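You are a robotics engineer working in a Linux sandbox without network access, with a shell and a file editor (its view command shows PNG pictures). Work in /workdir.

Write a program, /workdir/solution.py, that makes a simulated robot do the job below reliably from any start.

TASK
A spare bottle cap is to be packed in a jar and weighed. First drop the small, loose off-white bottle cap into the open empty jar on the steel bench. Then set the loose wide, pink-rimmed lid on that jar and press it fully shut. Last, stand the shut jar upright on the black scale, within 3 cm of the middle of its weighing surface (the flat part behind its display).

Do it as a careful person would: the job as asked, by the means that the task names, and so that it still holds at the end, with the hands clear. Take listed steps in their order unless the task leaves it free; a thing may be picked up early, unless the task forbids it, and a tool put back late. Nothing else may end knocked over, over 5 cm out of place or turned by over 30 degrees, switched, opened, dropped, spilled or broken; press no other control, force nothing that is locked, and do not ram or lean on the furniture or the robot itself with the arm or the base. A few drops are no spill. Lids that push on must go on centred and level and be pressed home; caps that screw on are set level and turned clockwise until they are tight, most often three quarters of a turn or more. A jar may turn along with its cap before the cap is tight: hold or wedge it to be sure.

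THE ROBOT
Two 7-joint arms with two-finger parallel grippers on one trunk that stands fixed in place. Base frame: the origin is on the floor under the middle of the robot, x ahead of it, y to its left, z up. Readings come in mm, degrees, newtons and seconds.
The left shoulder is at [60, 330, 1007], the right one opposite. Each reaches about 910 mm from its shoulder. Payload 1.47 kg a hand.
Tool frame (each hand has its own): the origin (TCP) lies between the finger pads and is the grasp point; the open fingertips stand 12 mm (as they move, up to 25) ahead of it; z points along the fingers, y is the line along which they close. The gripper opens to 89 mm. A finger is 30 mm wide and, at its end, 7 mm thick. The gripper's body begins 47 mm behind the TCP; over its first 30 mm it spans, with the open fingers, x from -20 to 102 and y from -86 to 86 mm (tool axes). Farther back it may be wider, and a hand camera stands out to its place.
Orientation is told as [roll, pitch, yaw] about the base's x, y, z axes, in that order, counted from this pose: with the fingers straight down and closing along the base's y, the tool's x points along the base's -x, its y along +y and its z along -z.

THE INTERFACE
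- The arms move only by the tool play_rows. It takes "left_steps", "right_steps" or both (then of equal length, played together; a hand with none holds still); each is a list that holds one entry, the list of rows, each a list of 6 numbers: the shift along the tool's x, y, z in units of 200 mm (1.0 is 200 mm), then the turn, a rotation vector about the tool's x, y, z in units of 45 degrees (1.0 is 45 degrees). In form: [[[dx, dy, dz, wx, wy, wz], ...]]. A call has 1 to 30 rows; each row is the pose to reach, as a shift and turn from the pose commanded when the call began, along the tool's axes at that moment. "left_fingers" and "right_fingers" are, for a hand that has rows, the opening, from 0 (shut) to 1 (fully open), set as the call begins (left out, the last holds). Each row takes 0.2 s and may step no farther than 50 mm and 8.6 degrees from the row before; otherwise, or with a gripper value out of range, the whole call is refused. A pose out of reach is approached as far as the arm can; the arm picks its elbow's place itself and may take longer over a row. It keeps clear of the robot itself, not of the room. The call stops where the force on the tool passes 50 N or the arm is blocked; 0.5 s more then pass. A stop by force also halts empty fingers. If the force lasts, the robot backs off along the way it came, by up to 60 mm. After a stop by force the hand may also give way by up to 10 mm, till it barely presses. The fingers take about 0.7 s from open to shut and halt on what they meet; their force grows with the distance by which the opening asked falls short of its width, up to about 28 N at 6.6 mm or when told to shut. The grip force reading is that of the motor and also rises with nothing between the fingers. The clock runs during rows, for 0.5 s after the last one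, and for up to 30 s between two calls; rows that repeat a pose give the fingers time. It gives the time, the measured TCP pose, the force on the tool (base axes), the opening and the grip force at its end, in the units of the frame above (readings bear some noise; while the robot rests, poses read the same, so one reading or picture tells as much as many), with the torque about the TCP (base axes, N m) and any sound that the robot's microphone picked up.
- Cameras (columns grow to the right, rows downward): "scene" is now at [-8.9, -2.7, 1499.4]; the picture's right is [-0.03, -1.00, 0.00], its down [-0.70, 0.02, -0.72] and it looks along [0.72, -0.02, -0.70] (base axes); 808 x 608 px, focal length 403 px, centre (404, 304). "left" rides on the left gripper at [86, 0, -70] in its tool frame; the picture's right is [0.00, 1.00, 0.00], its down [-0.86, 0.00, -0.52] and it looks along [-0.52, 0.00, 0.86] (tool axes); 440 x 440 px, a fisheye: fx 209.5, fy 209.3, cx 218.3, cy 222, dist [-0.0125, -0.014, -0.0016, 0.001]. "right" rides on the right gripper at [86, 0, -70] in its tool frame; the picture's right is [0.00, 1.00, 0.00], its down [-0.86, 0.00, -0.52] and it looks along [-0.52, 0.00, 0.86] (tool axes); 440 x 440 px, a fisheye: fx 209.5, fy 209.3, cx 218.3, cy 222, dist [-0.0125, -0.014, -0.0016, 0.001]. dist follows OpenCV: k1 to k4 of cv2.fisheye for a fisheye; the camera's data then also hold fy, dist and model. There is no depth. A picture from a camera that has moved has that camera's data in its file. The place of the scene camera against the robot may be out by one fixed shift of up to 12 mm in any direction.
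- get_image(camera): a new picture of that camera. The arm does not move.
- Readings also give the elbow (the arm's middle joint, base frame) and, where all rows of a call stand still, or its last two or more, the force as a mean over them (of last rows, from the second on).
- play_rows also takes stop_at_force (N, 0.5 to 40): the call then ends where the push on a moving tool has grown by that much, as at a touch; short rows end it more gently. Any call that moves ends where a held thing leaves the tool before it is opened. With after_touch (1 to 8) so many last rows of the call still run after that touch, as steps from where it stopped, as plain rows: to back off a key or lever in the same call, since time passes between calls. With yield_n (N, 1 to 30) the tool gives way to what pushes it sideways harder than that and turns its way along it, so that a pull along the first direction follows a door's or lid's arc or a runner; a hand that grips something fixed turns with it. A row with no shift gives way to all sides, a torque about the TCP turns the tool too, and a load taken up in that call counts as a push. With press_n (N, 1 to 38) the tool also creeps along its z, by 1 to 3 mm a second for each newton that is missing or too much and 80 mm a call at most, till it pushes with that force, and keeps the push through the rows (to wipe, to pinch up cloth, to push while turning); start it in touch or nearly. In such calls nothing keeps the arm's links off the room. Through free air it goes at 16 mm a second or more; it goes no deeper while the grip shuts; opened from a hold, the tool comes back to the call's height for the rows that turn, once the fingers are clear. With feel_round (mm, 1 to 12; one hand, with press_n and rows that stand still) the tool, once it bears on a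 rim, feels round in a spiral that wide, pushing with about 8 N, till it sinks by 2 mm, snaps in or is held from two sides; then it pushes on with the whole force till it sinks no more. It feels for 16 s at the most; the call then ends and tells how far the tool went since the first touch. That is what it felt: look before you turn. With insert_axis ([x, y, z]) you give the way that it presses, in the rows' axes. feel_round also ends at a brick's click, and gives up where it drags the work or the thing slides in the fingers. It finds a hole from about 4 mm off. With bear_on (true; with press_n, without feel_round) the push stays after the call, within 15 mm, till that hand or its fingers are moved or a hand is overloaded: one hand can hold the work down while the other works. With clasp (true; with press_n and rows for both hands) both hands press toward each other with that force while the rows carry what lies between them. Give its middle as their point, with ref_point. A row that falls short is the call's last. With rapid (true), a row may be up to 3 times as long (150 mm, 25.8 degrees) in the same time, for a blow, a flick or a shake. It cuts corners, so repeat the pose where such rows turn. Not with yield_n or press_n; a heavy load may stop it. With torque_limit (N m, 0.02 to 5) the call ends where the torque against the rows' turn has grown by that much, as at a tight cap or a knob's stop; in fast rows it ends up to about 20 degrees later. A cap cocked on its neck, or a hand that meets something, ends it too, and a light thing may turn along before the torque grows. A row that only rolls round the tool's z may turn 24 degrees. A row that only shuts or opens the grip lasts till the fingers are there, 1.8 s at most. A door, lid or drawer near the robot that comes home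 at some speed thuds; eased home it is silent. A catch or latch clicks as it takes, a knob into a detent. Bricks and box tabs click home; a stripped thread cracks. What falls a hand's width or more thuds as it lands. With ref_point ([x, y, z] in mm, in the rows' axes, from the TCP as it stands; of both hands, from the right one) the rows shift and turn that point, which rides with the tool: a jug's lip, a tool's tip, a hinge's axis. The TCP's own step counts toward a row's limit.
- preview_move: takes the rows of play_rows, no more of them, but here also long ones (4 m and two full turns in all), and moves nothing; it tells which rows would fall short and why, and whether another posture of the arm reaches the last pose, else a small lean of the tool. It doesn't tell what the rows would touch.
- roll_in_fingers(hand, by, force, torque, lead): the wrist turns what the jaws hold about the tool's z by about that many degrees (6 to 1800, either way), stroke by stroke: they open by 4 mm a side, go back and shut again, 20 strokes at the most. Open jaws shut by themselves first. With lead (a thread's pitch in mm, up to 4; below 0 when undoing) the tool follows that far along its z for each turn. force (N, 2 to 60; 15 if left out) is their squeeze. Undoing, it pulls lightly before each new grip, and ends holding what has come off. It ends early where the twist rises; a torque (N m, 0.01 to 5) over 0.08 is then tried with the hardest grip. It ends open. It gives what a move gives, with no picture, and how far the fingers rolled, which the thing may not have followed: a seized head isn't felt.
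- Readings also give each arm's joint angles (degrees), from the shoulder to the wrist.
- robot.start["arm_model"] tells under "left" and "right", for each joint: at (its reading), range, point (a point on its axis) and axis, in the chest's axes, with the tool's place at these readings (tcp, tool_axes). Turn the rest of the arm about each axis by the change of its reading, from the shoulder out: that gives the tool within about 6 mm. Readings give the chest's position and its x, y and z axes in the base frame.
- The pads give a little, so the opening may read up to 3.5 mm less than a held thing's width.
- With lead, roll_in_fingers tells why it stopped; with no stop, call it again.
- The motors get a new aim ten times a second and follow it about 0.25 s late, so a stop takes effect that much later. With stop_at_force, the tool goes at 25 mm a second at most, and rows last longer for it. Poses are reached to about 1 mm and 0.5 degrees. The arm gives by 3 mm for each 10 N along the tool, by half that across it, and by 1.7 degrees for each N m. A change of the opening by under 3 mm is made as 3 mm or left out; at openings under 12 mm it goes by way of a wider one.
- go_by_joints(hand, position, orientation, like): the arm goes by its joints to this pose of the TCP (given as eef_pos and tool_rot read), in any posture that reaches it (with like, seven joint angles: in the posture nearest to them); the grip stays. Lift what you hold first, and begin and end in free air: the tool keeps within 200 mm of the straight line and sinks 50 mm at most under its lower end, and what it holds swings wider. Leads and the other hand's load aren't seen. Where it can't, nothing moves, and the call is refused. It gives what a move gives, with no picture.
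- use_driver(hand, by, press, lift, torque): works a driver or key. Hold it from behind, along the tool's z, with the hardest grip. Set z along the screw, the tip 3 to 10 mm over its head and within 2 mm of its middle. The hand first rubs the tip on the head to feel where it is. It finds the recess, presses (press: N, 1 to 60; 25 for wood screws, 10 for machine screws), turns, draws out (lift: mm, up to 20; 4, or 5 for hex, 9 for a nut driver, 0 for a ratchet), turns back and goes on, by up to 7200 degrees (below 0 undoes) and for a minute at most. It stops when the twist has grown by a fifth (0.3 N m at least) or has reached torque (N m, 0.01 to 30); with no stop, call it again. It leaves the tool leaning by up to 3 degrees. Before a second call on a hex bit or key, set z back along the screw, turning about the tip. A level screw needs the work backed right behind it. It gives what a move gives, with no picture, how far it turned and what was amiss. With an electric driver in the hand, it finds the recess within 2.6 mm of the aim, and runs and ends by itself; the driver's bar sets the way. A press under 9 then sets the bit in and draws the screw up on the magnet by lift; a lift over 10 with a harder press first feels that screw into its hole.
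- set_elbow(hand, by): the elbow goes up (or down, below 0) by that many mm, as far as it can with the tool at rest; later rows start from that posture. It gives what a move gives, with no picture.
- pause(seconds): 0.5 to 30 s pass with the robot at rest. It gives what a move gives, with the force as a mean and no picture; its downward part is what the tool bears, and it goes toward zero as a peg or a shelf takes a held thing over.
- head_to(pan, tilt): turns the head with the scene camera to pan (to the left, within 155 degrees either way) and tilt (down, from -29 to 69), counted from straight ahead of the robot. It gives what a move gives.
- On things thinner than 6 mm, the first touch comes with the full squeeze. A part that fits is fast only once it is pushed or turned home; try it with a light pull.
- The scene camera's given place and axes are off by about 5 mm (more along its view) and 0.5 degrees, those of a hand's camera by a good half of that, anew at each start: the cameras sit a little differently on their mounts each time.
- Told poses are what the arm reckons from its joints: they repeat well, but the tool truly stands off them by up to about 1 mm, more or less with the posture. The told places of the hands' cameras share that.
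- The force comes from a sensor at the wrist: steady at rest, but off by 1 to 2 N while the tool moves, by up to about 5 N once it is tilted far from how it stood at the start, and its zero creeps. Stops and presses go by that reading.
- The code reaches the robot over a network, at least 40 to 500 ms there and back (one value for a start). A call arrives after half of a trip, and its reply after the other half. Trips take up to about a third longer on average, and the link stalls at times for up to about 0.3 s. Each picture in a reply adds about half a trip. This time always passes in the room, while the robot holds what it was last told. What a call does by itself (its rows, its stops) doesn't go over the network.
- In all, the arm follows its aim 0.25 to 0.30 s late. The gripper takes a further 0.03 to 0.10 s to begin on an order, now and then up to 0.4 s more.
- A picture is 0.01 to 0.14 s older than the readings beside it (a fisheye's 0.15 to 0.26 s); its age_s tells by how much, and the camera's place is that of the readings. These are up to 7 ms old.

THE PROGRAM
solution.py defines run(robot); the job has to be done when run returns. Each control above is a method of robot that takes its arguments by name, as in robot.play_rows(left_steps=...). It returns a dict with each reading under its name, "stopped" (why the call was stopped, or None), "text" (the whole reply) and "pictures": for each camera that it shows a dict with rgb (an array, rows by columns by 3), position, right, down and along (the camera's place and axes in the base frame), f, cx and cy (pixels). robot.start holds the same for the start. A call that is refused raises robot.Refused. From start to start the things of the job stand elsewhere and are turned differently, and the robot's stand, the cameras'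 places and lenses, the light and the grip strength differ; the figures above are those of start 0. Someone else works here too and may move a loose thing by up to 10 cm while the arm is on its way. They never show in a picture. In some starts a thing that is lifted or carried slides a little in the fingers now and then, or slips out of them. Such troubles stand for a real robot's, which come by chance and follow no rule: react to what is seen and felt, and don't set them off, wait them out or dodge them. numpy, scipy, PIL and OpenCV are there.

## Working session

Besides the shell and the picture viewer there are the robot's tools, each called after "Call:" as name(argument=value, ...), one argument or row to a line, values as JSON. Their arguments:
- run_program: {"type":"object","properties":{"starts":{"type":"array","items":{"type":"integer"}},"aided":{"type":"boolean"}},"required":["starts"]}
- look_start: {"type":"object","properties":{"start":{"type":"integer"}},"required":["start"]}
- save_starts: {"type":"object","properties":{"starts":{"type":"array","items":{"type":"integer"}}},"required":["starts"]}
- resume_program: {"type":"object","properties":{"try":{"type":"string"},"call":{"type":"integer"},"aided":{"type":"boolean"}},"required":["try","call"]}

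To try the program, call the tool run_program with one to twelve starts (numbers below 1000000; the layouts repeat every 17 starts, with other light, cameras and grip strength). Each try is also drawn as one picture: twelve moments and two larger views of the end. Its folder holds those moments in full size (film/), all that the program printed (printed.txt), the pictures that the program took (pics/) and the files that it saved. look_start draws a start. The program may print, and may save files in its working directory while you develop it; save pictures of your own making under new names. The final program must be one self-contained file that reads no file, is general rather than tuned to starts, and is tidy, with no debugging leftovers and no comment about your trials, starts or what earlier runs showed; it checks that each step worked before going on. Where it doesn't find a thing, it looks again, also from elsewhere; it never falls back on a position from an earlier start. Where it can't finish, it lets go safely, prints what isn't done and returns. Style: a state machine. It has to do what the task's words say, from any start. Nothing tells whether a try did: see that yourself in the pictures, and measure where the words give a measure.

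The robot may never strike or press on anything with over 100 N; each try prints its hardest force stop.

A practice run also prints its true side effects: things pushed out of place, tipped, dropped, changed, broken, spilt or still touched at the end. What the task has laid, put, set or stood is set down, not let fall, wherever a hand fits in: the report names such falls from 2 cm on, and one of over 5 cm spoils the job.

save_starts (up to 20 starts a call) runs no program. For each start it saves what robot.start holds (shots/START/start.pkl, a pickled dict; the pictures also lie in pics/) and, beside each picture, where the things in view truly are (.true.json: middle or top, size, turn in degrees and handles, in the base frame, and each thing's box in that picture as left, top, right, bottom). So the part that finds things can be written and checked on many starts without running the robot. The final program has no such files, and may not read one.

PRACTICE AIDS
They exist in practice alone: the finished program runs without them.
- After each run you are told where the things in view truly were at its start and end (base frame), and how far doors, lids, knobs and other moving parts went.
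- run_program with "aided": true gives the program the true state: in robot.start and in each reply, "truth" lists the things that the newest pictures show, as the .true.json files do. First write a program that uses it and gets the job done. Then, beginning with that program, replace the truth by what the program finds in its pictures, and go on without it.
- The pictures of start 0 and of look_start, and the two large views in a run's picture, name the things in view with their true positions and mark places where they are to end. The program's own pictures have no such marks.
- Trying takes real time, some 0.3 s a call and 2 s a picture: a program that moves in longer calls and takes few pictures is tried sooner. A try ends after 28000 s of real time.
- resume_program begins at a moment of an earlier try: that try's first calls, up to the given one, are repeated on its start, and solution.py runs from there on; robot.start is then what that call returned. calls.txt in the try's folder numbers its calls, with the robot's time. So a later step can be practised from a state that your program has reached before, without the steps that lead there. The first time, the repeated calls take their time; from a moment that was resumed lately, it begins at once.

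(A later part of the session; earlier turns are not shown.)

```bash
cd /workdir; cat dev/p4_job.py
```

```text
# ---------------------------------------------------------------- handling things

class Worker:
    """Looks for things, takes them and sets them down, with one arm at a time."""

    def __init__(self, robot):
        self.robot = robot
        self.arms = [Arm(robot, "right"), Arm(robot, "left")]
        self.arm = None
        self.bench = Bench()
        self.head_error = None      # the head camera's offset, found with a hand's camera

    # Getting about.

    def lean_needed(self, arm, stops):
        """The least lean at which an arm reaches all stops, each (xy, height over the bench)."""
        for lean in LEANS:
            if all(arm.reaches(at(xy, self.bench.height + height), arm.facing(xy, SWINGS[0], lean), 5.0)
                   for xy, height in stops):
                return lean
        return np.inf

    def best_arm(self, stops):
        """The arm to use, and the lean that it needs. One that is at work and can reach stays."""
        def effort(pair):
            arm, lean = pair
            return lean - 20.0 * (arm is self.arm and lean <= MOST_LEAN["lid"]) - 4.0 * bool(arm.studies)

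        return min(((arm, self.lean_needed(arm, stops)) for arm in self.arms), key=effort)

    def enter(self, arm, y):
        """Bring an arm to the bench, and the other one out of its way."""
        if arm is not self.arm:
            self.leave()
            self.arm = arm
            arm.move(*arm.gate(y), step=40.0, gap=OPEN_GAP)

    def leave(self):
        if self.arm:
            self.go(*self.arm.gate(self.arm.place[1]))
            self.arm = None
        for arm in self.arms:
            arm.park()

    def go(self, goal, axes, gap=None):
        """Move round or over all that stands in the way, with a load as low as may be."""
        arm = self.arm
        cruise = min(arm.aim[2], goal[2])
        if not arm.load and distance(arm.aim, goal) > 30.0:
            cruise = max(cruise, self.bench.height + 90.0)
        outline = arm.outline(max(arm.gap, gap or 0.0))
        route = plan_route(arm, goal, axes, cruise, outline, self.bench.obstacles())
        arm.follow(route, 20.0 if arm.load else 30.0, gap)

    def roomiest(self, xy, place_for, gap, leans, skip):
        """The hand's axes and lean that leave it most room at the place that `place_for` gives."""
        arm, options = self.arm, []
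        outline, obstacles = arm.outline(gap), self.bench.obstacles(skip)
        for lean in leans:
            for swing in SWINGS:
                axes = arm.facing(xy, swing, lean)
                place = place_for(axes)
                if arm.reaches(place, axes) and arm.reaches(place + 25.0 * UP, axes):
                    room = room_at(place, axes, outline, obstacles)
                    options.append((room - 0.3 * lean - 0.01 * swing, room, axes, lean))
        _, room, axes, lean = max(options, key=lambda option: option[0], default=(0, 0, 0, 0))
        if not room:
            raise Trouble(f"the {arm.hand} hand has no room to work there")
        return axes, lean

    # Looking.

    def look(self):
        """Take a picture with the working hand. Gives the view and the names of the things seen."""
        arm = self.arm
        view = arm.view()
        if arm.load:
            if arm.load.name in ("lid", "shut jar"):
                arm.watch_load(view)
            view.hide(arm.load.points() @ arm.axes.T + arm.place, 3)
        names = set(self.bench.things)
        if not (self.bench.covered() or arm.load and arm.load.name == "shut jar"):
            names.discard("scale")
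        return view, self.bench.observe(view, names)

    def look_from(self, xy, shift, height, swing):
        """Look with the empty hand from above xy, shifted ahead and outward. As `look` gives."""
        arm = self.arm
        outline, obstacles = arm.outline(OPEN_GAP), self.bench.obstacles()
        for lean in LEANS:
            axes = arm.facing(xy, swing, lean)
            yaw = arm.bearing(xy) + arm.side * swing
            spot = xy + np.array(shift) @ heading([yaw, yaw + arm.side * 90.0])
            place = at(spot, max(height, lowest_height(spot, axes, outline, obstacles, 20.0)))
            if arm.reaches(place, axes):
                self.go(place, axes, OPEN_GAP)
                return self.look()
        return None, set()

    def find(self, name):
        """Look at a thing; where it is not seen, look from other sides."""
        view, seen = self.look()
        for shift, swing in (((-60.0, 0.0), 20.0), ((-20.0, -70.0), 50.0), ((-20.0, 70.0), 20.0)):
            if name not in seen:
                xy = self.bench.things[name].xy
                view, seen = self.look_from(xy, shift, self.bench.height + 150.0, swing)
        if name not in seen:
            raise Trouble(f"the {name} was not found near its last place")
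        return view

    def overviews(self):
        """Pictures of the whole bench: from the head, then from the hands."""
        for pan, tilt in ((-3.0, 45.0), (-12.0, 50.0)):
            self.leave()
            self.robot.head_to(pan=pan, tilt=tilt)
            view = View(self.robot.get_image(camera="scene")["pictures"]["scene"])
            if self.head_error is not None:
                view.eye -= at(self.head_error, 0.0)
            yield view
        for arm, y in ((self.arms[0], -230.0), (self.arms[0], -60.0), (self.arms[1], 110.0)):
            self.enter(arm, y)
            place, _ = arm.gate(y)
            arm.move(place, arm.facing(place, 20.0, 15.0), step=40.0)
            yield arm.view()

    def study(self, view, sightings):
        """Keep the label, if the last picture had it level, for working out the camera's mount."""
        if self.bench.label and self.bench.label[0].tilt() < 3.0:
            sightings.append((view, self.bench.label[1]))

    def refit(self, sightings):
        """Work out the camera's mount anew. False if the new sightings do not agree."""
        arm, lid = self.arm, self.bench.things["lid"]
        rise = self.bench.support(lid.xy) - self.bench.height + LABEL_HEIGHT
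        studies = arm.studies + [(at(lid.xy, rise + SHUT_FOOT * self.bench.covered()), sightings)]
        mount, error = fit_mount([(middle + self.bench.height * UP, seen) for middle, seen in studies])
        if error > 0.8:
            return False
        arm.mount, arm.studies = mount, studies
        return True

    def calibrate(self):
        """Find how the hand's camera truly sits, by looking at the lid from several sides."""
        things = self.bench.things
        before = {name: thing.xy for name, thing in things.items()}
        for _ in range(3):
            self.look_from(things["lid"].xy, (-25.0, 0.0), things["lid"].foot + 115.0, 20.0)
            sightings = []
            self.study(self.find("lid"), sightings)
            for shift, height, swing in (((0.0, 70.0), 75.0, 20.0), ((0.0, 0.0), 45.0, 20.0),
                                         ((0.0, 0.0), 55.0, 85.0), ((-25.0, -60.0), 85.0, 60.0)):
                view, seen = self.look_from(things["lid"].xy, shift, things["lid"].foot + height, swing)
                if "lid" in seen:
                    self.study(view, sightings)
            if len(sightings) >= 3 and self.refit(sightings):
                break
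        else:
            raise Trouble(f"the {self.arm.hand} camera's pictures of the lid do not agree")
        self.look_from(things["lid"].xy, (-25.0, 0.0), things["lid"].foot + 115.0, 20.0)
        if self.head_error is None:
            shifts = [before[name] - things[name].xy for name in before if name != "scale"]
            self.head_error = np.clip(np.median(shifts, axis=0), -25.0, 25.0)
            for prism in self.bench.tall_things + [things["scale"]]:
                prism.xy = prism.xy - self.head_error

    def take_arm(self, stops):
        """Bring in the arm that suits the stops. Gives the lean that it needs."""
        arm, lean = self.best_arm(stops)
        if lean > LEANS[-1]:
            raise Trouble("the things are out of reach")
        self.enter(arm, stops[0][0][1])
        if not arm.studies:
            self.calibrate()
        return lean

    # Taking and setting down.

    def hover_over(self, name, tips, gap, lean, skip, sightings=None):
        """Hold the open hand just over a thing, following it where it has been moved.

        Gives the axes and the lean for a grip with the tips that far above the thing's foot.
        """
        clearance, width = 65.0, 2 * SIZES[name][0]
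        leans = [more for more in LEANS if lean <= more <= max(lean, MOST_LEAN[name])]
        for _ in range(7):
            thing = self.bench.things[name]

            def grip(axes):
                return grip_place(thing.xy, thing.foot + tips, axes, width, max(3.0, -tips + 4.0))

            axes, lean = self.roomiest(thing.xy, grip, gap, leans, skip)
            goal = at(grip(axes), thing.top + clearance + tip_depth(axes, gap))
            while not self.arm.reaches(goal, axes) and goal[2] > thing.top + 45.0:
                goal[2] -= 5.0
            self.go(goal, axes, gap)
            view = self.find(name)
            off = distance(thing.xy, self.bench.things[name].xy)
            stayed = distance(self.arm.place, goal) < 5.0
            if sightings is not None:
                if off > 2.0:
                    sightings.clear()
                self.study(view, sightings)
            if clearance < 20.0 and off < 3.0 and stayed:
                return axes, lean
            clearance = 14.0 if off < 25.0 and stayed else 65.0
        raise Trouble(f"the {name} does not stay in one place")

    def descend(self, place):
        """Lower the open fingers round a thing."""
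        self.arm.move(at(place, self.arm.aim[2]))
        for _ in range(2):
            if not self.arm.lower(place[2], step=4.0):
                return
        raise Trouble("the fingers met something on their way down")

    def lift(self, name, foot, lean, parts):
        """Grip a thing, lift it just clear and check that it came along."""
        self.arm.grip(name, foot, lean)
        for part in parts:
            self.bench.things.pop(part, None)
        self.arm.rise(10.0)
        self.look()

    def carry(self, foot, axes):
        """Bring the load's underside to a place."""
        self.go(foot - axes @ self.arm.load.foot, axes)

    def placing_axes(self, foot, skip):
        """The hand's axes for holding the load level at a place, with room to let go."""
        arm = self.arm
        opening = min(arm.gap + 16.0, OPEN_GAP)
        return self.roomiest(foot, lambda axes: foot - axes @ arm.load.foot, opening,
                             [arm.load.lean], skip)[0]

    def note_load(self):
        """Enter the load among the things on the bench, under the hand."""
        name, foot = self.arm.load.name, self.arm.foot()
        self.bench.note("jar" if name == "shut jar" else name, foot)
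        if name == "shut jar":
            self.bench.note("lid", foot, self.bench.support(foot) + SHUT_FOOT)

    def set_down(self, surface):
        """Lower the load till it stands, let go and lift the hand clear."""
        arm = self.arm
        for force in (2.0, 4.0):
            lowest = min(arm.foot()[2] + 6.0, arm.tips()) - surface
            touched = arm.lower(arm.place[2] - lowest, force, step=1.0)
            if arm.load.name in ("lid", "shut jar"):
                arm.watch_load(arm.view())
            if touched and arm.foot()[2] < surface + 3.0:
                break
        stands = touched and abs(arm.foot()[2] - surface) < 6.0
        name, top = arm.load.name, surface + SIZES[arm.load.name][1]
        self.note_load()
        if name == "lid":
            self.bench.note(name, arm.foot(), surface)
        arm.set_gap(min(arm.gap + 18.0, OPEN_GAP))
        arm.rise(max(top + 20.0 - arm.tips(), 20.0))
        return stands


# ---------------------------------------------------------------- the job

class State(Enum):
    SURVEY = auto()
    MOVE_JAR = auto()
    FETCH_CAP = auto()
    DROP_CAP = auto()
    CHECK_CAP = auto()
    FETCH_LID = auto()
    SEAT_LID = auto()
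    PRESS_LID = auto()
    FETCH_JAR = auto()
    SET_JAR = auto()
    CHECK_JAR = auto()
    RECOVER = auto()
    DONE = auto()


class Job(Worker):
    """The state machine: each state is a method that gives the next state."""

    def __init__(self, robot):
        super().__init__(robot)
        self.cap_lifted = self.packed = self.shut = False

    def run(self):
        state, visits = State.SURVEY, Counter()
        while state is not State.DONE:
            visits[state] += 1
            if visits[state] > (20 if state in (State.SURVEY, State.RECOVER) else 7):
                break
            try:
                state = getattr(self, state.name.lower())()
            except (Trouble, self.robot.Refused) as trouble:
                print(f"{state.name}: {trouble}")
                state = State.RECOVER
        self.finish(state is State.DONE)

    def finish(self, done):
        for step in (self.let_go, self.leave):
            try:
                step()
            except (Trouble, self.robot.Refused) as trouble:
                print(f"While clearing the hands: {trouble}")
        steps = (("dropping the cap into the jar", self.packed), ("pressing the lid shut", self.shut),
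                 ("standing the jar on the scale", done))
        left = [step for step, finished in steps if not finished]
        print("Not done: " + "; ".join(left) if left else "The shut jar stands on the scale.")

    def off_pan(self):
        return distance(self.bench.things["lid"].xy, self.bench.pan())

    def survey(self):
        """Find everything from afar and choose the next step."""
        bench = self.bench
        wanted = {"lid", "scale"} | (set() if bench.covered() else {"jar"})
        wanted |= set() if self.packed else {"cap"}
        missing = set(wanted)
        for view in self.overviews():
            if not bench.tall_things:
                bench.tall_things = find_tall_things(view, bench.area(None, 0.0, 4.0), bench.height)
            missing -= bench.observe(view, wanted if self.arm is None else missing, 2 * MOVED_BY)
            if not missing - ({"cap"} if self.cap_lifted else set()):
                break
        if not wanted - {"cap"} <= set(bench.things) or "cap" in missing and not self.cap_lifted:
            raise Trouble("not found: " + ", ".join(sorted(missing)))
        if not self.packed:
            return State.CHECK_CAP if "cap" in missing else State.FETCH_CAP
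        if not self.shut:
            return State.PRESS_LID if bench.covered() else State.FETCH_LID
        return State.DONE if not missing and self.off_pan() < 20.0 else State.FETCH_JAR

    def move_jar(self):
        """Set the jar where both arms reach it well."""
        bench, covered = self.bench, self.bench.covered()
        name, seen = ("shut jar", "lid") if covered else ("jar", "jar")
        xy = bench.things[seen].xy
        spots = grid(EASY_PLACE, 120.0, 10.0)
        spots = spots[spots[:, 0] >= min(thing.xy[0] for thing in bench.things.values())]
        room = np.min([other.gap_to(spots) for other in bench.obstacles(("jar", seen))], axis=0)
        spot = spots[np.argmax(np.minimum(room, 75.0) - 0.2 * np.linalg.norm(spots - EASY_PLACE, axis=1))]
        lean = self.take_arm([(xy, 95.0), (spot, 95.0)])
        self.take_jar(name, seen, lean)
        foot = at(spot, bench.height + 8.0)
        self.carry(foot, self.placing_axes(foot, ()))
        self.set_down(bench.height)
        return State.SURVEY

    def take_jar(self, name, seen, lean):
        bench = self.bench
        tips = JAR_GRIP - (SHUT_FOOT if seen == "lid" else 0.0)
        axes, lean = self.hover_over(seen, tips, OPEN_GAP, lean, ("jar", seen))
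        xy, foot = bench.things[seen].xy, bench.things[seen].foot + tips - JAR_GRIP
        self.descend(grip_place(xy, foot + JAR_GRIP, axes, 2 * SIZES[name][0], 20.0))
        self.lift(name, at(xy, foot), lean, ("jar", seen))

    def sight_jar(self, foot, aside):
        """With a load in the hand, measure the jar's rim from beside it. Gives the hand's axes."""
        arm, bench, good = self.arm, self.bench, True
        for attempt in range(6):
            jar = bench.things["jar"].xy
            axes = self.placing_axes(at(jar, bench.height + foot - 12.0), ("jar",))
            spots = [at(jar + side * aside * axes[:2, 1], bench.height + foot) for side in (-1, 1)]
            spots.sort(key=lambda spot: distance(spot, arm.foot()), reverse=not good)
            outline, obstacles = arm.outline(arm.gap), bench.obstacles()
            for spot in spots:
                place = spot - axes @ arm.load.foot
                if arm.reaches(place, axes) and room_at(place, axes, outline, obstacles) > 5.0:
                    break
            else:
                raise Trouble("there is no room to look at the jar")
            self.carry(spot, axes)
            good = "jar" in self.look()[1] and (bench.rim is not None or attempt >= 2)
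            if good and distance(jar, bench.things["jar"].xy) < 6.0:
                return axes
        raise Trouble("the jar was not found near its last place")

    def fetch_cap(self):
        bench = self.bench
        stops = [(bench.things["cap"].xy, 65.0), (bench.things["jar"].xy, 105.0)]
        if self.best_arm(stops)[1] > MOST_LEAN["lid"] >= self.best_arm(stops[:1])[1]:
            return State.MOVE_JAR
        axes, lean = self.hover_over("cap", CAP_GRIP, 58.0, self.take_arm(stops), ("cap",))
        cap = bench.things["cap"]
        self.descend(grip_place(cap.xy, cap.foot + CAP_GRIP, axes, 2 * CAP_RADIUS, 6.0))
        self.lift("cap", at(cap.xy, cap.foot), lean, ("cap",))
        self.cap_lifted = True
        return State.DROP_CAP

    def drop_cap(self):
        """Let the cap go in the jar's mouth; the fingers have no room to open inside."""
        arm, bench = self.arm, self.bench
        axes = self.sight_jar(JAR_HEIGHT + 12.0, 75.0)
        jar = bench.things["jar"].xy
        self.carry(at(jar, bench.height + JAR_HEIGHT + 12.0), axes)
        if "jar" in self.look()[1] and distance(jar, bench.things["jar"].xy) > 5.0:
            return State.DROP_CAP
        if arm.lower(bench.height + JAR_HEIGHT + 3.0 + tip_depth(axes, arm.gap)):
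            arm.rise(20.0)
            raise Trouble("the cap met the jar's rim")
        self.bench.note("cap", jar)
        arm.set_gap(44.0)
        arm.rise(25.0)
        return State.CHECK_CAP

    def check_cap(self):
        """The cap cannot be told from the jar's white inside, so feel for it."""
        bench = self.bench
        lean = self.take_arm([(bench.things["jar"].xy, 100.0)])
        axes, _ = self.hover_over("jar", JAR_HEIGHT, OPEN_GAP, lean, ("jar", "cap"))
        arm = self.arm
        probe = grip_place(bench.things["jar"].xy, bench.height + 16.0, axes, 0.0, 14.0)
        arm.move(at(probe, bench.height + JAR_HEIGHT + 12.0 + tip_depth(axes, 0.0)), gap=0.0)
        arm.set_gap(0.0)
        for force in (2.0, 4.0):
            touched = arm.lower(probe[2], force, step=2.0)
            depth = bench.height + JAR_HEIGHT - arm.tips()
            if not touched or depth > 8.0:
                break
        arm.rise(depth + 20.0)
        if not touched or depth < 8.0:
            raise Trouble("the cap was not felt in the jar")
        self.packed = True
        del bench.things["cap"]
        return State.FETCH_LID

    def fetch_lid(self):
        bench = self.bench
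        stops = [(bench.things["lid"].xy, 45.0), (bench.things["jar"].xy, 95.0)]
        if self.best_arm(stops)[1] > MOST_LEAN["lid"] >= self.best_arm(stops[:1])[1]:
            if not bench.covered():
                return State.MOVE_JAR
        sightings = []
        skip = ("lid", "jar") if bench.covered() else ("lid",)
        axes, lean = self.hover_over("lid", 1.0, OPEN_GAP, self.take_arm(stops), skip, sightings)
        arm, lid = self.arm, bench.things["lid"]
        foot = lid.foot
        if abs(foot - bench.height) < 4.0:
            # The lid is so flat that the bench's height is first felt beside it.
            arm.move(at(grip_place(lid.xy, foot, axes, 2 * LID_RADIUS), arm.aim[2]))
            for _ in range(3):
                touched = arm.lower(foot - 8.0 + tip_depth(axes, OPEN_GAP))
                if arm.tips() < foot + 4.0:
                    break
            if not touched or arm.tips() > foot + 4.0:
                raise Trouble("the fingers did not come down beside the lid")
            foot = bench.height = arm.tips()
            arm.move(grip_place(lid.xy, foot + 1.0, axes, 2 * LID_RADIUS))
            self.study(self.look()[0], sightings)
            if distance(lid.xy, bench.things["lid"].xy) > 4.0:
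                raise Trouble("the lid has been moved")
            self.refit(sightings)
        else:
            self.descend(grip_place(lid.xy, foot + 1.0, axes, 2 * LID_RADIUS))
        covered = bench.covered()
        empty = arm.weight() if covered else None
        self.lift("lid", at(lid.xy, foot), lean, ("lid",))
        if covered and arm.weight() - empty > JAR_WEIGHT / 2:
            # The jar has come along, so the lid is fast on it.
            self.set_down(foot)
            self.shut = True
            return State.FETCH_JAR
        return State.SEAT_LID

    def tap(self, xy, yaw):
        """Set the held lid lightly on the rim, level and centred on xy. Gives its foot or None."""
        arm, bench = self.arm, self.bench
        axes = tool_axes(yaw, arm.load.lean)
        arm.settle(at(xy, bench.height + JAR_HEIGHT + 3.0) - axes @ arm.load.foot, axes)
        touched = arm.lower(arm.place[2] - 12.0, force=1.5, step=1.0)
        arm.watch_load(arm.view())
        return arm.foot() if touched else None

    def seat_lid(self):
        """Tap the lid on the rim, each time at the likeliest middle left, till it slides over."""
        arm, bench = self.arm, self.bench
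        shifts = grid((0.0, 0.0), 3.5, 0.25)

        def fits(shift):
            return special.expit((0.75 - np.linalg.norm(shifts - shift, axis=-1)) / 0.2)

        axes = self.sight_jar(JAR_HEIGHT + 10.0, 88.0)
        yaw = np.degrees(np.arctan2(-axes[0, 1], axes[1, 1]))
        jar = bench.things["jar"].xy
        self.carry(at(jar, bench.height + JAR_HEIGHT + 10.0), axes)
        arm.watch_load(arm.view())
        arm.snapped = False
        belief = 1.0 / (1.0 + np.sum(shifts ** 2, axis=1) / 0.9 ** 2) ** 2
        for _ in range(12):
            foot = self.tap(jar + shifts[np.argmax(fits(shifts[:, None]) @ belief)], yaw)
            if foot is not None and abs(foot[2] - bench.height - SEATED_FOOT) < 1.8:
                bench.note("lid", foot, foot[2])
                arm.set_gap(OPEN_GAP)
                arm.rise(25.0)
                return State.PRESS_LID
            if foot is None:
                break
            belief *= 1.0 - 0.9 * fits(foot[:2] - jar)
            arm.rise(3.0)
        arm.rise(bench.height + JAR_HEIGHT + 10.0 - arm.foot()[2])
        return State.SEAT_LID

    def press_lid(self):
        """Press the seated lid home with the shut fingertips."""
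        bench = self.bench
        lean = self.take_arm([(bench.things["lid"].xy, 100.0)])
        axes, lean = self.hover_over("lid", LID_HEIGHT, OPEN_GAP, lean, ("lid", "jar"))
        arm, lid = self.arm, bench.things["lid"]
        if not (bench.label and bench.label[0].tilt() < 2.5
                and abs(lid.foot - bench.height - SEATED_FOOT) < 2.2):
            return State.FETCH_LID
        # With a lean, the fingertips' lower corner does the pressing.
        spot = lid.xy + np.sign(axes[2, 0]) * min(lean * 5.0, 14.0) * axes[:2, 0]
        above = grip_place(spot, lid.top + 6.0, axes, 0.0, 0.0)
        arm.move(at(above, max(arm.aim[2], above[2] + 4.0)))
        arm.set_gap(0.0)

        arm.move(above)
        for force in (12.0, 22.0, 32.0):
            arm.lower(above[2] - 16.0 - force, force, step=1.0)
            top = arm.tips() - bench.height
            arm.move(above)
            if arm.snapped:
                break
        arm.rise(20.0)
        self.shut = arm.snapped and abs(top - SHUT_FOOT - LID_HEIGHT) < 3.0
        return State.FETCH_JAR if self.shut else State.FETCH_LID

    def fetch_jar(self):
        bench = self.bench
        stops = [(bench.things["lid"].xy, 95.0), (bench.pan(), 95.0)]
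        if self.best_arm(stops)[1] > MOST_LEAN["jar"]:
            return State.MOVE_JAR
        bench.note("jar", bench.things["lid"].xy)
        lean = self.take_arm(stops)
        self.look_from(bench.things["scale"].xy, (-100.0, 0.0), bench.height + 160.0, 20.0)
        self.take_jar("shut jar", "lid", lean)
        return State.SET_JAR

    def set_jar(self):
        """Carry the jar to the weighing surface, making sure of the scale's place on the way."""
        bench = self.bench
        height = bench.height + SCALE_HEIGHT
        for _ in range(4):
            pan = bench.pan()
            axes = self.placing_axes(at(pan, height), ("scale",))
            self.carry(at(pan - 25.0 * heading(bench.things["scale"].yaw), height + 12.0), axes)
            if "scale" not in self.look()[1]:
                self.carry(at(pan - 50.0 * heading(bench.things["scale"].yaw), height + 25.0), axes)
                if "scale" not in self.look()[1]:
                    raise Trouble("the scale was not found near its last place")
            if distance(pan, bench.pan()) < 12.0:
                break
        else:
            raise Trouble("the scale does not stay in one place")
        foot = at((pan + bench.pan()) / 2, height + 12.0)
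        self.carry(foot, self.placing_axes(foot - 12.0 * UP, ("scale",)))
        if not self.set_down(height):
            raise Trouble("the jar did not meet the scale where it should")
        return State.CHECK_JAR

    def check_jar(self):
        """See that the shut jar stands upright in the middle of the weighing surface."""
        bench = self.bench
        self.look_from(bench.pan(), (-60.0, 0.0), bench.height + 150.0, 20.0)
        self.find("lid")
        if not bench.covered():
            self.shut = False
        elif not bench.label or bench.label[0].tilt() > 5.0 or self.off_pan() > 15.0:
            return State.FETCH_JAR
        return State.SURVEY

    def let_go(self):
        """Put back what the hand holds, and lift it clear."""
        arm, bench = self.arm, self.bench
        if arm is None:
            return
        if arm.load and arm.gap > 2 * SIZES[arm.load.name][0] - 12.0:
            origin = arm.load.origin
            try:
                self.look()
                self.carry(origin + 10.0 * UP, self.placing_axes(origin, ("jar", "scale")))
                self.set_down(origin[2])
            except (Trouble, self.robot.Refused):
                if arm.load and arm.gap > 2 * SIZES[arm.load.name][0] - 12.0:
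                    self.set_down(bench.support(arm.foot()))
        if arm.load:
            self.note_load()
            arm.load = None
        if 3.0 < arm.gap < OPEN_GAP - 3.0:
            arm.set_gap(arm.gap + 16.0)
        arm.rise(max(bench.height + 110.0 - arm.place[2], 5.0))
        arm.set_gap(OPEN_GAP)

    def recover(self):
        self.let_go()
        if self.arm:
            self.look()
        return State.SURVEY


def run(robot):
    Job(robot).run()
```

```bash
cd /workdir; cat dev/p2_vision.py
```

```text
# ---------------------------------------------------------------- seeing

class View:
    """A picture in which places of the base frame can be looked up."""

    def __init__(self, picture, arm=None):
        self.lens = picture
        self.told_eye = np.array(picture["position"], float)
        self.told_axes = np.array([picture[key] for key in ("right", "down", "along")], float).T
        self.correct(arm.mount if arm else np.zeros(6))
        rgb = cv2.GaussianBlur(np.asarray(picture["rgb"], np.float32), (0, 0), 0.6) + 6.0
        red, green, blue = np.moveaxis(np.log(rgb), -1, 0)
        light = np.log(rgb.mean(-1))
        self.channels = {"light": light, "detail": light - cv2.GaussianBlur(light, (0, 0), 3.0),
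                         "pink": red - green, "blue": blue - green, "green": green - (red + blue) / 2,
                         "teal": green - red - np.abs(blue - green)}
        if arm:
            height, width = red.shape
            rows, columns = np.mgrid[:height, :width]
            outside = np.hypot(columns - width / 2, rows - height / 2) > width / 2 - 7
            self.blank(outside | (rows > 0.78 * height))
            for box in finger_boxes(arm.gap):
                self.hide(box_points(box, 20.0) @ arm.axes.T + arm.place, 3)

    def correct(self, mount):
        """Shift and turn the camera, along its own axes, from where it is told to be."""
        self.eye = self.told_eye + self.told_axes @ mount[:3]
        self.axes = self.told_axes @ turn(mount[3:])

    def pixels(self, points):
        """The columns and rows at which points appear."""
        lens = self.lens
        x, y, z = np.moveaxis((points - self.eye) @ self.axes, -1, 0)
        if lens.get("model") == "fisheye":
            across = np.hypot(x, y) + 1e-9
            angle = np.minimum(np.arctan2(across, z), 1.6)
            scale = angle * np.polyval([*lens["dist"][::-1], 1.0], angle * angle) / across
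        else:
            scale = 1.0 / np.maximum(z, 1.0)
        return lens["cx"] + lens["f"] * scale * x, lens["cy"] + lens.get("fy", lens["f"]) * scale * y

    def blank(self, mask):
        for channel in self.channels.values():
            channel[mask] = np.nan

    def hide(self, points, margin=0):
        """Leave out of all further searches what a convex body covers."""
        mask = np.zeros(self.channels["light"].shape, np.uint8)
        hull = cv2.convexHull(np.stack(self.pixels(points), -1).round().astype(np.int32))
        cv2.fillConvexPoly(mask, hull, 1)
        self.blank(cv2.dilate(mask, np.ones((2 * margin + 1,) * 2, np.uint8)) > 0)

    def sample(self, channel, xy, z):
        """A channel at the places xy and heights z; NaN where they are not seen."""
        z = np.broadcast_to(z, xy.shape[:-1])
        columns, rows = self.pixels(np.concatenate([xy, z[..., None]], -1))
        return ndimage.map_coordinates(self.channels[channel], [rows, columns], order=1, cval=np.nan)

    def grain(self, point):
        """How many mm a pixel covers at a point."""
        return np.linalg.norm(point - self.eye) / self.lens["f"]


def share(votes, needed=0.7):
    """The mean along the last axis of the votes that are not NaN; too few count for less."""
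    seen = np.sum(~np.isnan(votes), axis=-1)
    return np.nansum(votes, axis=-1) / np.maximum(seen, needed * votes.shape[-1])


def agreement(steps, contrast, needed=0.7):
    """The share of the expected brightness steps that show."""
    return share(np.tanh(steps / contrast), needed)


def all_round(steps):
    """The agreement of rings of steps. A corner matches on most sides, so the worst counts extra."""
    sides = np.stack(steps, -1).reshape(len(steps[0]), 6, -1)
    worst = np.where(np.isnan(sides).mean(-1) > 0.5, 1.0, agreement(sides, 0.15, needed=0.5)).min(-1)
    whole = agreement(np.hstack(steps), 0.15)
    return 0.7 * whole + 0.3 * np.minimum(worst, whole)


def likeness(view, name, places, foot):
    """How well the edges of a round thing, standing at height `foot`, show at each place."""
    places, ways = places[:, None], around(24)
    grain = view.grain(at(places.mean(axis=(0, 1)), foot))
    reach, fine = max(2.0, 1.5 * grain), 1.2 * max(1.0, grain)

    def ring(channel, radius, height, shift=0.0):
        return view.sample(channel, places + radius * ways + shift, foot + height)

    def step(channel, radius, height, by=reach):
        return ring(channel, radius - by, height) - ring(channel, radius + by, height)

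    def outline(radius, low, high):
        """The heights at which a ring runs along the thing's outline in the picture."""
        return np.where(np.sum((view.eye[:2] - places) * ways, -1) > radius, low, high)

    def sharpness(radius, height):
        """Whether fine edges follow a ring, whichever side of them is the brighter."""
        onward = fine * ways[:, ::-1] * [-1.0, 1.0]
        across = step("detail", radius, height, fine) ** 2
        along = (ring("detail", radius, height, onward) - ring("detail", radius, height, -onward)) ** 2
        return share((across - along) / (across + along + 0.02 ** 2))

    if name == "lid":
        return all_round([0.6 * step("pink", LID_RADIUS - 0.5, outline(LID_RADIUS, 0.0, LID_HEIGHT - 1.0)),
                          -0.6 * step("pink", LABEL_RADIUS, LABEL_HEIGHT)])
    if name == "cap":
        radius, height = CAP_TOP_RADIUS, CAP_HEIGHT
        steps = [step("light", radius, outline(radius, 0.0, height)), step("light", radius, height),
                 ring("light", 7.0, height) - ring("light", 25.0, 12.0)]
    else:
        radius, height = JAR_RADIUS, JAR_HEIGHT
        rim = ring("light", RIM_RADIUS, height)
        steps = [step("light", RIM_RADIUS - 1.0, outline(radius, 3.0, height)),
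                 1.5 * (rim - ring("light", RIM_RADIUS + 1.3 * reach, height)),
                 1.5 * (rim - ring("light", RIM_RADIUS - reach, height))]
    # Seen at a slant, the steel mirrors the light and may be brighter than a white thing on it.
    return (0.4 * sharpness(radius, height) + 0.3 * sharpness(radius + 0.4, outline(radius, 1.5, height))
            + 0.3 * np.maximum(all_round(steps), 0.0))


def find_round(view, name, places, foot):
    """The best match for a round thing among the places, as (likeness, xy)."""
    scores, peaks = likeness(view, name, places, foot), []
    for _ in range(4):
        if peaks and scores.max() < 0.0:
            break
        peak = places[np.argmax(scores)]
        scores[np.linalg.norm(places - peak, axis=1) < 15.0] = -1.0
        close = grid(peak, 3.0, 0.5)
        sharp = likeness(view, name, close, foot)
        peaks.append((sharp.max(), close[np.argmax(sharp)]))
    return max(peaks, key=lambda peak: peak[0])


def find_scale(view, places, bench, last=None):
    """The black scale, its yaw pointing from the display to the back; or None."""
    top = bench + SCALE_HEIGHT
    usual = np.nanmedian(view.channels["light"])
    face = view.sample("light", places[:, None] + grid((0, 0), 78.0, 19.0), top)
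    darkest = np.argsort(-agreement(usual - 0.4 - face, 0.4, needed=0.35))[:500]
    normals = np.repeat(around(4), 8, axis=0)
    rim = (normals + np.tile(np.linspace(-0.75, 0.75, 8), 4)[:, None] * normals[:, ::-1]) * SCALE_HALF

    def match(middles, yaw):
        sides = heading([yaw, yaw + 90])
        edge, out = middles[:, None] + rim @ sides, normals @ sides
        z = np.where(np.sum((view.eye[:2] - edge) * out, -1) > 0, bench + 3.0, top - 2.0)
        steps = view.sample("light", edge + 5 * out, z) - view.sample("light", edge - 5 * out, z)
        # Both pairs of opposite edges must show, or the place is free to slide.
        pairs = steps.reshape(-1, 2, 2, 8).swapaxes(1, 2).reshape(-1, 2, 16)
        scores = agreement(pairs, 0.6, needed=0.45)
        scores = 0.75 * scores.min(axis=1) + 0.25 * agreement(steps, 0.6, needed=1.0)
        return scores.max(), *middles[np.argmax(scores)], yaw

    yaws = last.yaw + np.arange(-40.0, 41.0, 4.0) if last else np.arange(0.0, 180.0, 4.0)
    _, x, y, yaw = max(match(places[darkest], yaw) for yaw in yaws)
    score, x, y, yaw = max(match(grid((x, y), 9.0, 1.0), yaw + by) for by in range(-4, 5))
    if score < 0.55:
        return None
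    if not last:
        ends = [view.sample("light", grid((x, y) - 85.0 * heading(way), 12.0, 3.0), top)
                for way in (yaw, yaw + 180)]
        yaw += 180 * np.argmax([agreement(end - usual + 0.5, 0.5) for end in ends])
    return Prism(np.array([x, y]), 0.0, bench, top + 2.0, SCALE_HALF, yaw)


def find_tall_things(view, places, bench):
    """What the hands must keep off: two bottles, told by a blue band and a teal cap, and a green box."""
    def colour(channel, xy, z):
        return view.sample(channel, xy, bench + z) - np.nanmedian(view.channels[channel])

    def strongest(channel, middles, z):
        scores = agreement(colour(channel, middles[:, None] + grid((0, 0), 16.0, 6.0), z), 0.8, needed=1.0)
        return scores.max(), places[np.argmax(scores)]

    found = []
    toward = view.eye[:2] - places
    score, xy = strongest("blue", places + 36.0 * toward / np.linalg.norm(toward, axis=1)[:, None], 32.0)
    if score > 0.35:
        found += [Prism(xy, 47.0, bench, bench + 165.0), Prism(xy, 24.0, bench, bench + 218.0)]
    score, xy = strongest("teal", places, 198.0)
    if score > 0.35:
        found.append(Prism(xy, 42.0, bench, bench + 208.0))
    wide = grid(WORK_MIDDLE, 2 * WORK_RADIUS, 10.0)
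    box = wide[(colour("green", wide, 10.0) > 0.4) & (colour("green", wide, 170.0) > 0.4)]
    if len(box) > 100:
        low, high = np.percentile(box, [2.0, 98.0], axis=0)
        found.append(Prism((low + high) / 2, 35.0, bench, bench + 185.0, (high - low) / 2))
    return found


def trace_circle(view, name, disc, window):
    """Rays, in the camera's axes, to the label's edge or the jar's rim near a guessed circle."""
    blur = max(0.35, 0.6 * view.grain(disc.middle))
    skirt = int(30 * blur) + 2
    steps = round(10 * window) + skirt
    radii = disc.radius + np.arange(-steps, steps + 1) / 10.0
    points = disc.middle + (around(72) @ disc.axes[:, :2].T)[:, None] * radii[:, None]
    channel, order, least = ("pink", 1, 0.04) if name == "lid" else ("light", 2, 0.012)
    profiles = view.sample(channel, points[..., :2], points[..., 2])
    response = ndimage.gaussian_filter1d(profiles, 10 * blur, order=order, truncate=3.0)
    response = -response[:, skirt:-skirt] * (-10 * blur) ** order
    whole = ~np.isnan(response).any(axis=1)
    response, points = response[whole], points[whole, skirt:-skirt]
    peak = np.argmax(response, axis=1)
    clear = (peak > 0) & (peak < response.shape[1] - 1) & (response.max(axis=1) > least)
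    return (points[np.arange(len(peak)), peak][clear] - view.eye) @ view.axes


def misses(view, rays, disc):
    """By how much each ray passes outside a circle."""
    rays = rays @ view.axes.T @ disc.axes
    eye = (view.eye - disc.middle) @ disc.axes
    return np.linalg.norm(eye[:2] - rays[:, :2] * eye[2] / rays[:, 2:], axis=1) - disc.radius


def measure_circle(view, name, guess):
    """Fit the lid's label, in any pose, or the jar's level rim. Gives (disc, rays) or None."""
    def circle(change):
        if name == "lid":
            axes = turn([*change[3:], 0.0]) @ guess.axes
            return Disc(guess.middle + change[:3], LABEL_RADIUS, axes)
        return Disc(guess.middle + at(change, 0.0), RIM_RADIUS + change[2], guess.axes)

    def errors(change, rays):
        return np.r_[misses(view, rays, circle(change)), 0.01 * change]

    change = np.zeros(5 if name == "lid" else 3)
    for window in (4.0, 3.0, 2.0, 1.2):
        rays = trace_circle(view, name, circle(change), window)
        if len(rays) < 28:
            return None
        change = optimize.least_squares(errors, change, args=(rays,), loss="cauchy", f_scale=0.3).x
    disc = circle(change)
    on_circle = np.sum(np.abs(misses(view, rays, disc)) < 0.2 + 0.25 * view.grain(disc.middle))
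    if on_circle < max(26, 0.65 * len(rays)) or abs(disc.radius - guess.radius) > 3.5:
        return None
    return disc, rays


def fit_mount(studies):
    """How a hand's camera sits on its mount, from labels that it saw from several sides.

    A study is a label's middle and its sightings, each a view and its rays.
    """
    def errors(unknown):
        mount, shifts = unknown[:6], unknown[6:].reshape(-1, 2)
        found = []
        for (middle, sightings), shift in zip(studies, shifts):
            label = level_disc(middle + at(shift, 0.0), LABEL_RADIUS)
            for view, rays in sightings:
                view.correct(mount)
                found.append(misses(view, rays, label))
        return found

    def costs(unknown):
        # The rays of one picture share their errors, so together they count for only a few.
        weighed = [3.5 * off / np.sqrt(len(off) * (1.0 + np.abs(off) / 0.6)) for off in errors(unknown)]
        return np.concatenate([unknown[:6] / MOUNT_PLAY, *weighed])

    fit = optimize.least_squares(costs, np.zeros(6 + 2 * len(studies))).x
    return fit[:6], float(np.percentile(np.abs(np.concatenate(errors(fit))), 85))


class Bench:
    """What is known of the bench and of the things on it."""

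    def __init__(self):
        self.height = BENCH_HEIGHT
        self.things = {}
        self.tall_things = []
        # The lid's label and the jar's rim as (disc, rays), if the last picture gave their measure.
        self.label = self.rim = None

    def support(self, xy):
        """The height of the surface at a place."""
        on_scale = "scale" in self.things and self.things["scale"].gap_to(xy) <= 0
        return self.height + SCALE_HEIGHT * on_scale

    def note(self, name, xy, foot=None):
        radius, height = SIZES[name]
        foot = self.support(xy) if foot is None else foot
        self.things[name] = Prism(np.array(xy[:2]), radius, foot, foot + height)

    def covered(self):
        """Whether the lid lies on the jar."""
        lid = self.things.get("lid")
        return lid is not None and lid.foot - self.support(lid.xy) > 0.7 * SHUT_FOOT

    def pan(self):
        scale = self.things["scale"]
        return scale.xy + PAN_OFFSET * heading(scale.yaw)

    def obstacles(self, skip=()):
        return self.tall_things + [thing for name, thing in self.things.items() if name not in skip]

    def area(self, name, span, spacing):
        """The places to search: round a thing's last one, or all that the arms can work on."""
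        last = self.things.get(name)
        places = grid(last.xy, span, spacing) if last else grid(WORK_MIDDLE, WORK_RADIUS, spacing)
        return places[(places[:, 0] > WORK_DEPTH[0]) & (places[:, 0] < WORK_DEPTH[1])]

    def search(self, view, name, span, feet):
        """A thing's place, the height that it stands at and whether it showed clearly; or None.

        At its last place, a faint likeness is enough.
        """
        def best(radius, heights, favour):
            places, found = self.area(name, radius, 3.0 if name == "lid" else 2.0), [(-1.0,)]
            for foot in heights:
                in_view = places[~np.isnan(view.sample("light", places, foot + SIZES[name][1]))]
                if len(in_view):
                    score, xy = find_round(view, name, in_view, foot)
                    least = LEAST_LIKENESS[name][int(view.grain(at(xy, foot)) > FINE_GRAIN)]
                    found.append((score + favour - least, xy, foot, score > least))
            return max(found, key=lambda entry: entry[0])

        found = best(4.0, feet[:1], 0.19) if name in self.things else (-1.0,)
        if found[0] < 0.3:
            found = max(found, best(span, feet, 0.0), key=lambda entry: entry[0])
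        return found[1:] if found[0] > 0.0 else None

    def observe_lid(self, view, span):
        last = self.things.get("lid")
        feet = [last.foot if last else self.height]
        if last and view.grain(at(last.xy, last.top)) < FINE_GRAIN:
            feet += [foot for foot in (self.height, self.height + SEATED_FOOT)
                     if abs(foot - last.foot) > 10.0]
        found = self.search(view, "lid", span, feet)
        if not found:
            return False
        xy, foot, _ = found
        guess = level_disc(at(xy, foot + LABEL_HEIGHT), LABEL_RADIUS)
        if view.grain(guess.middle) < FINE_GRAIN:
            self.label = measure_circle(view, "lid", guess)
        if self.label:
            xy, foot = self.label[0].middle[:2], self.label[0].middle[2] - LABEL_HEIGHT
        self.note("lid", xy, foot)
        view.hide(Prism(xy, LABEL_RADIUS, foot + LABEL_HEIGHT, foot + LID_HEIGHT).corners())
        return True

    def observe_jar(self, view, span):
        found = self.search(view, "jar", span, [self.height])
        if not found:
            return False
        xy, foot, clear = found
        rim = level_disc(at(xy, foot + JAR_HEIGHT), RIM_RADIUS)
        if view.grain(rim.middle) < FINE_GRAIN:
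            self.rim = measure_circle(view, "jar", rim)
        if self.rim:
            rim = self.rim[0]
        elif not clear:
            return False
        # The far wall's lit inside draws the bright line a little toward the camera.
        away = rim.middle[:2] - view.eye[:2]
        self.note("jar", rim.middle[:2] + 0.5 * away / max(np.linalg.norm(away), 1.0), self.height)
        return True

    def observe(self, view, names, span=MOVED_BY):
        """Note where the named things are in a picture. Gives the names of those seen."""
        seen, self.label, self.rim = set(), None, None
        if "lid" in names and self.observe_lid(view, span):
            seen.add("lid")
        if "jar" in names and not self.covered() and self.observe_jar(view, span):
            seen.add("jar")
        for name in seen:
            view.hide(self.things[name].corners(), 1)
        if "scale" in names:
            last = self.things.get("scale")
            scale = find_scale(view, self.area("scale", span, 5.0), self.height, last)
            if scale:
                self.things["scale"] = scale
                seen.add("scale")
        if "cap" in names:
            found = self.search(view, "cap", span, [self.height])
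            if found:
                self.note("cap", *found[:2])
                seen.add("cap")
        return seen
```

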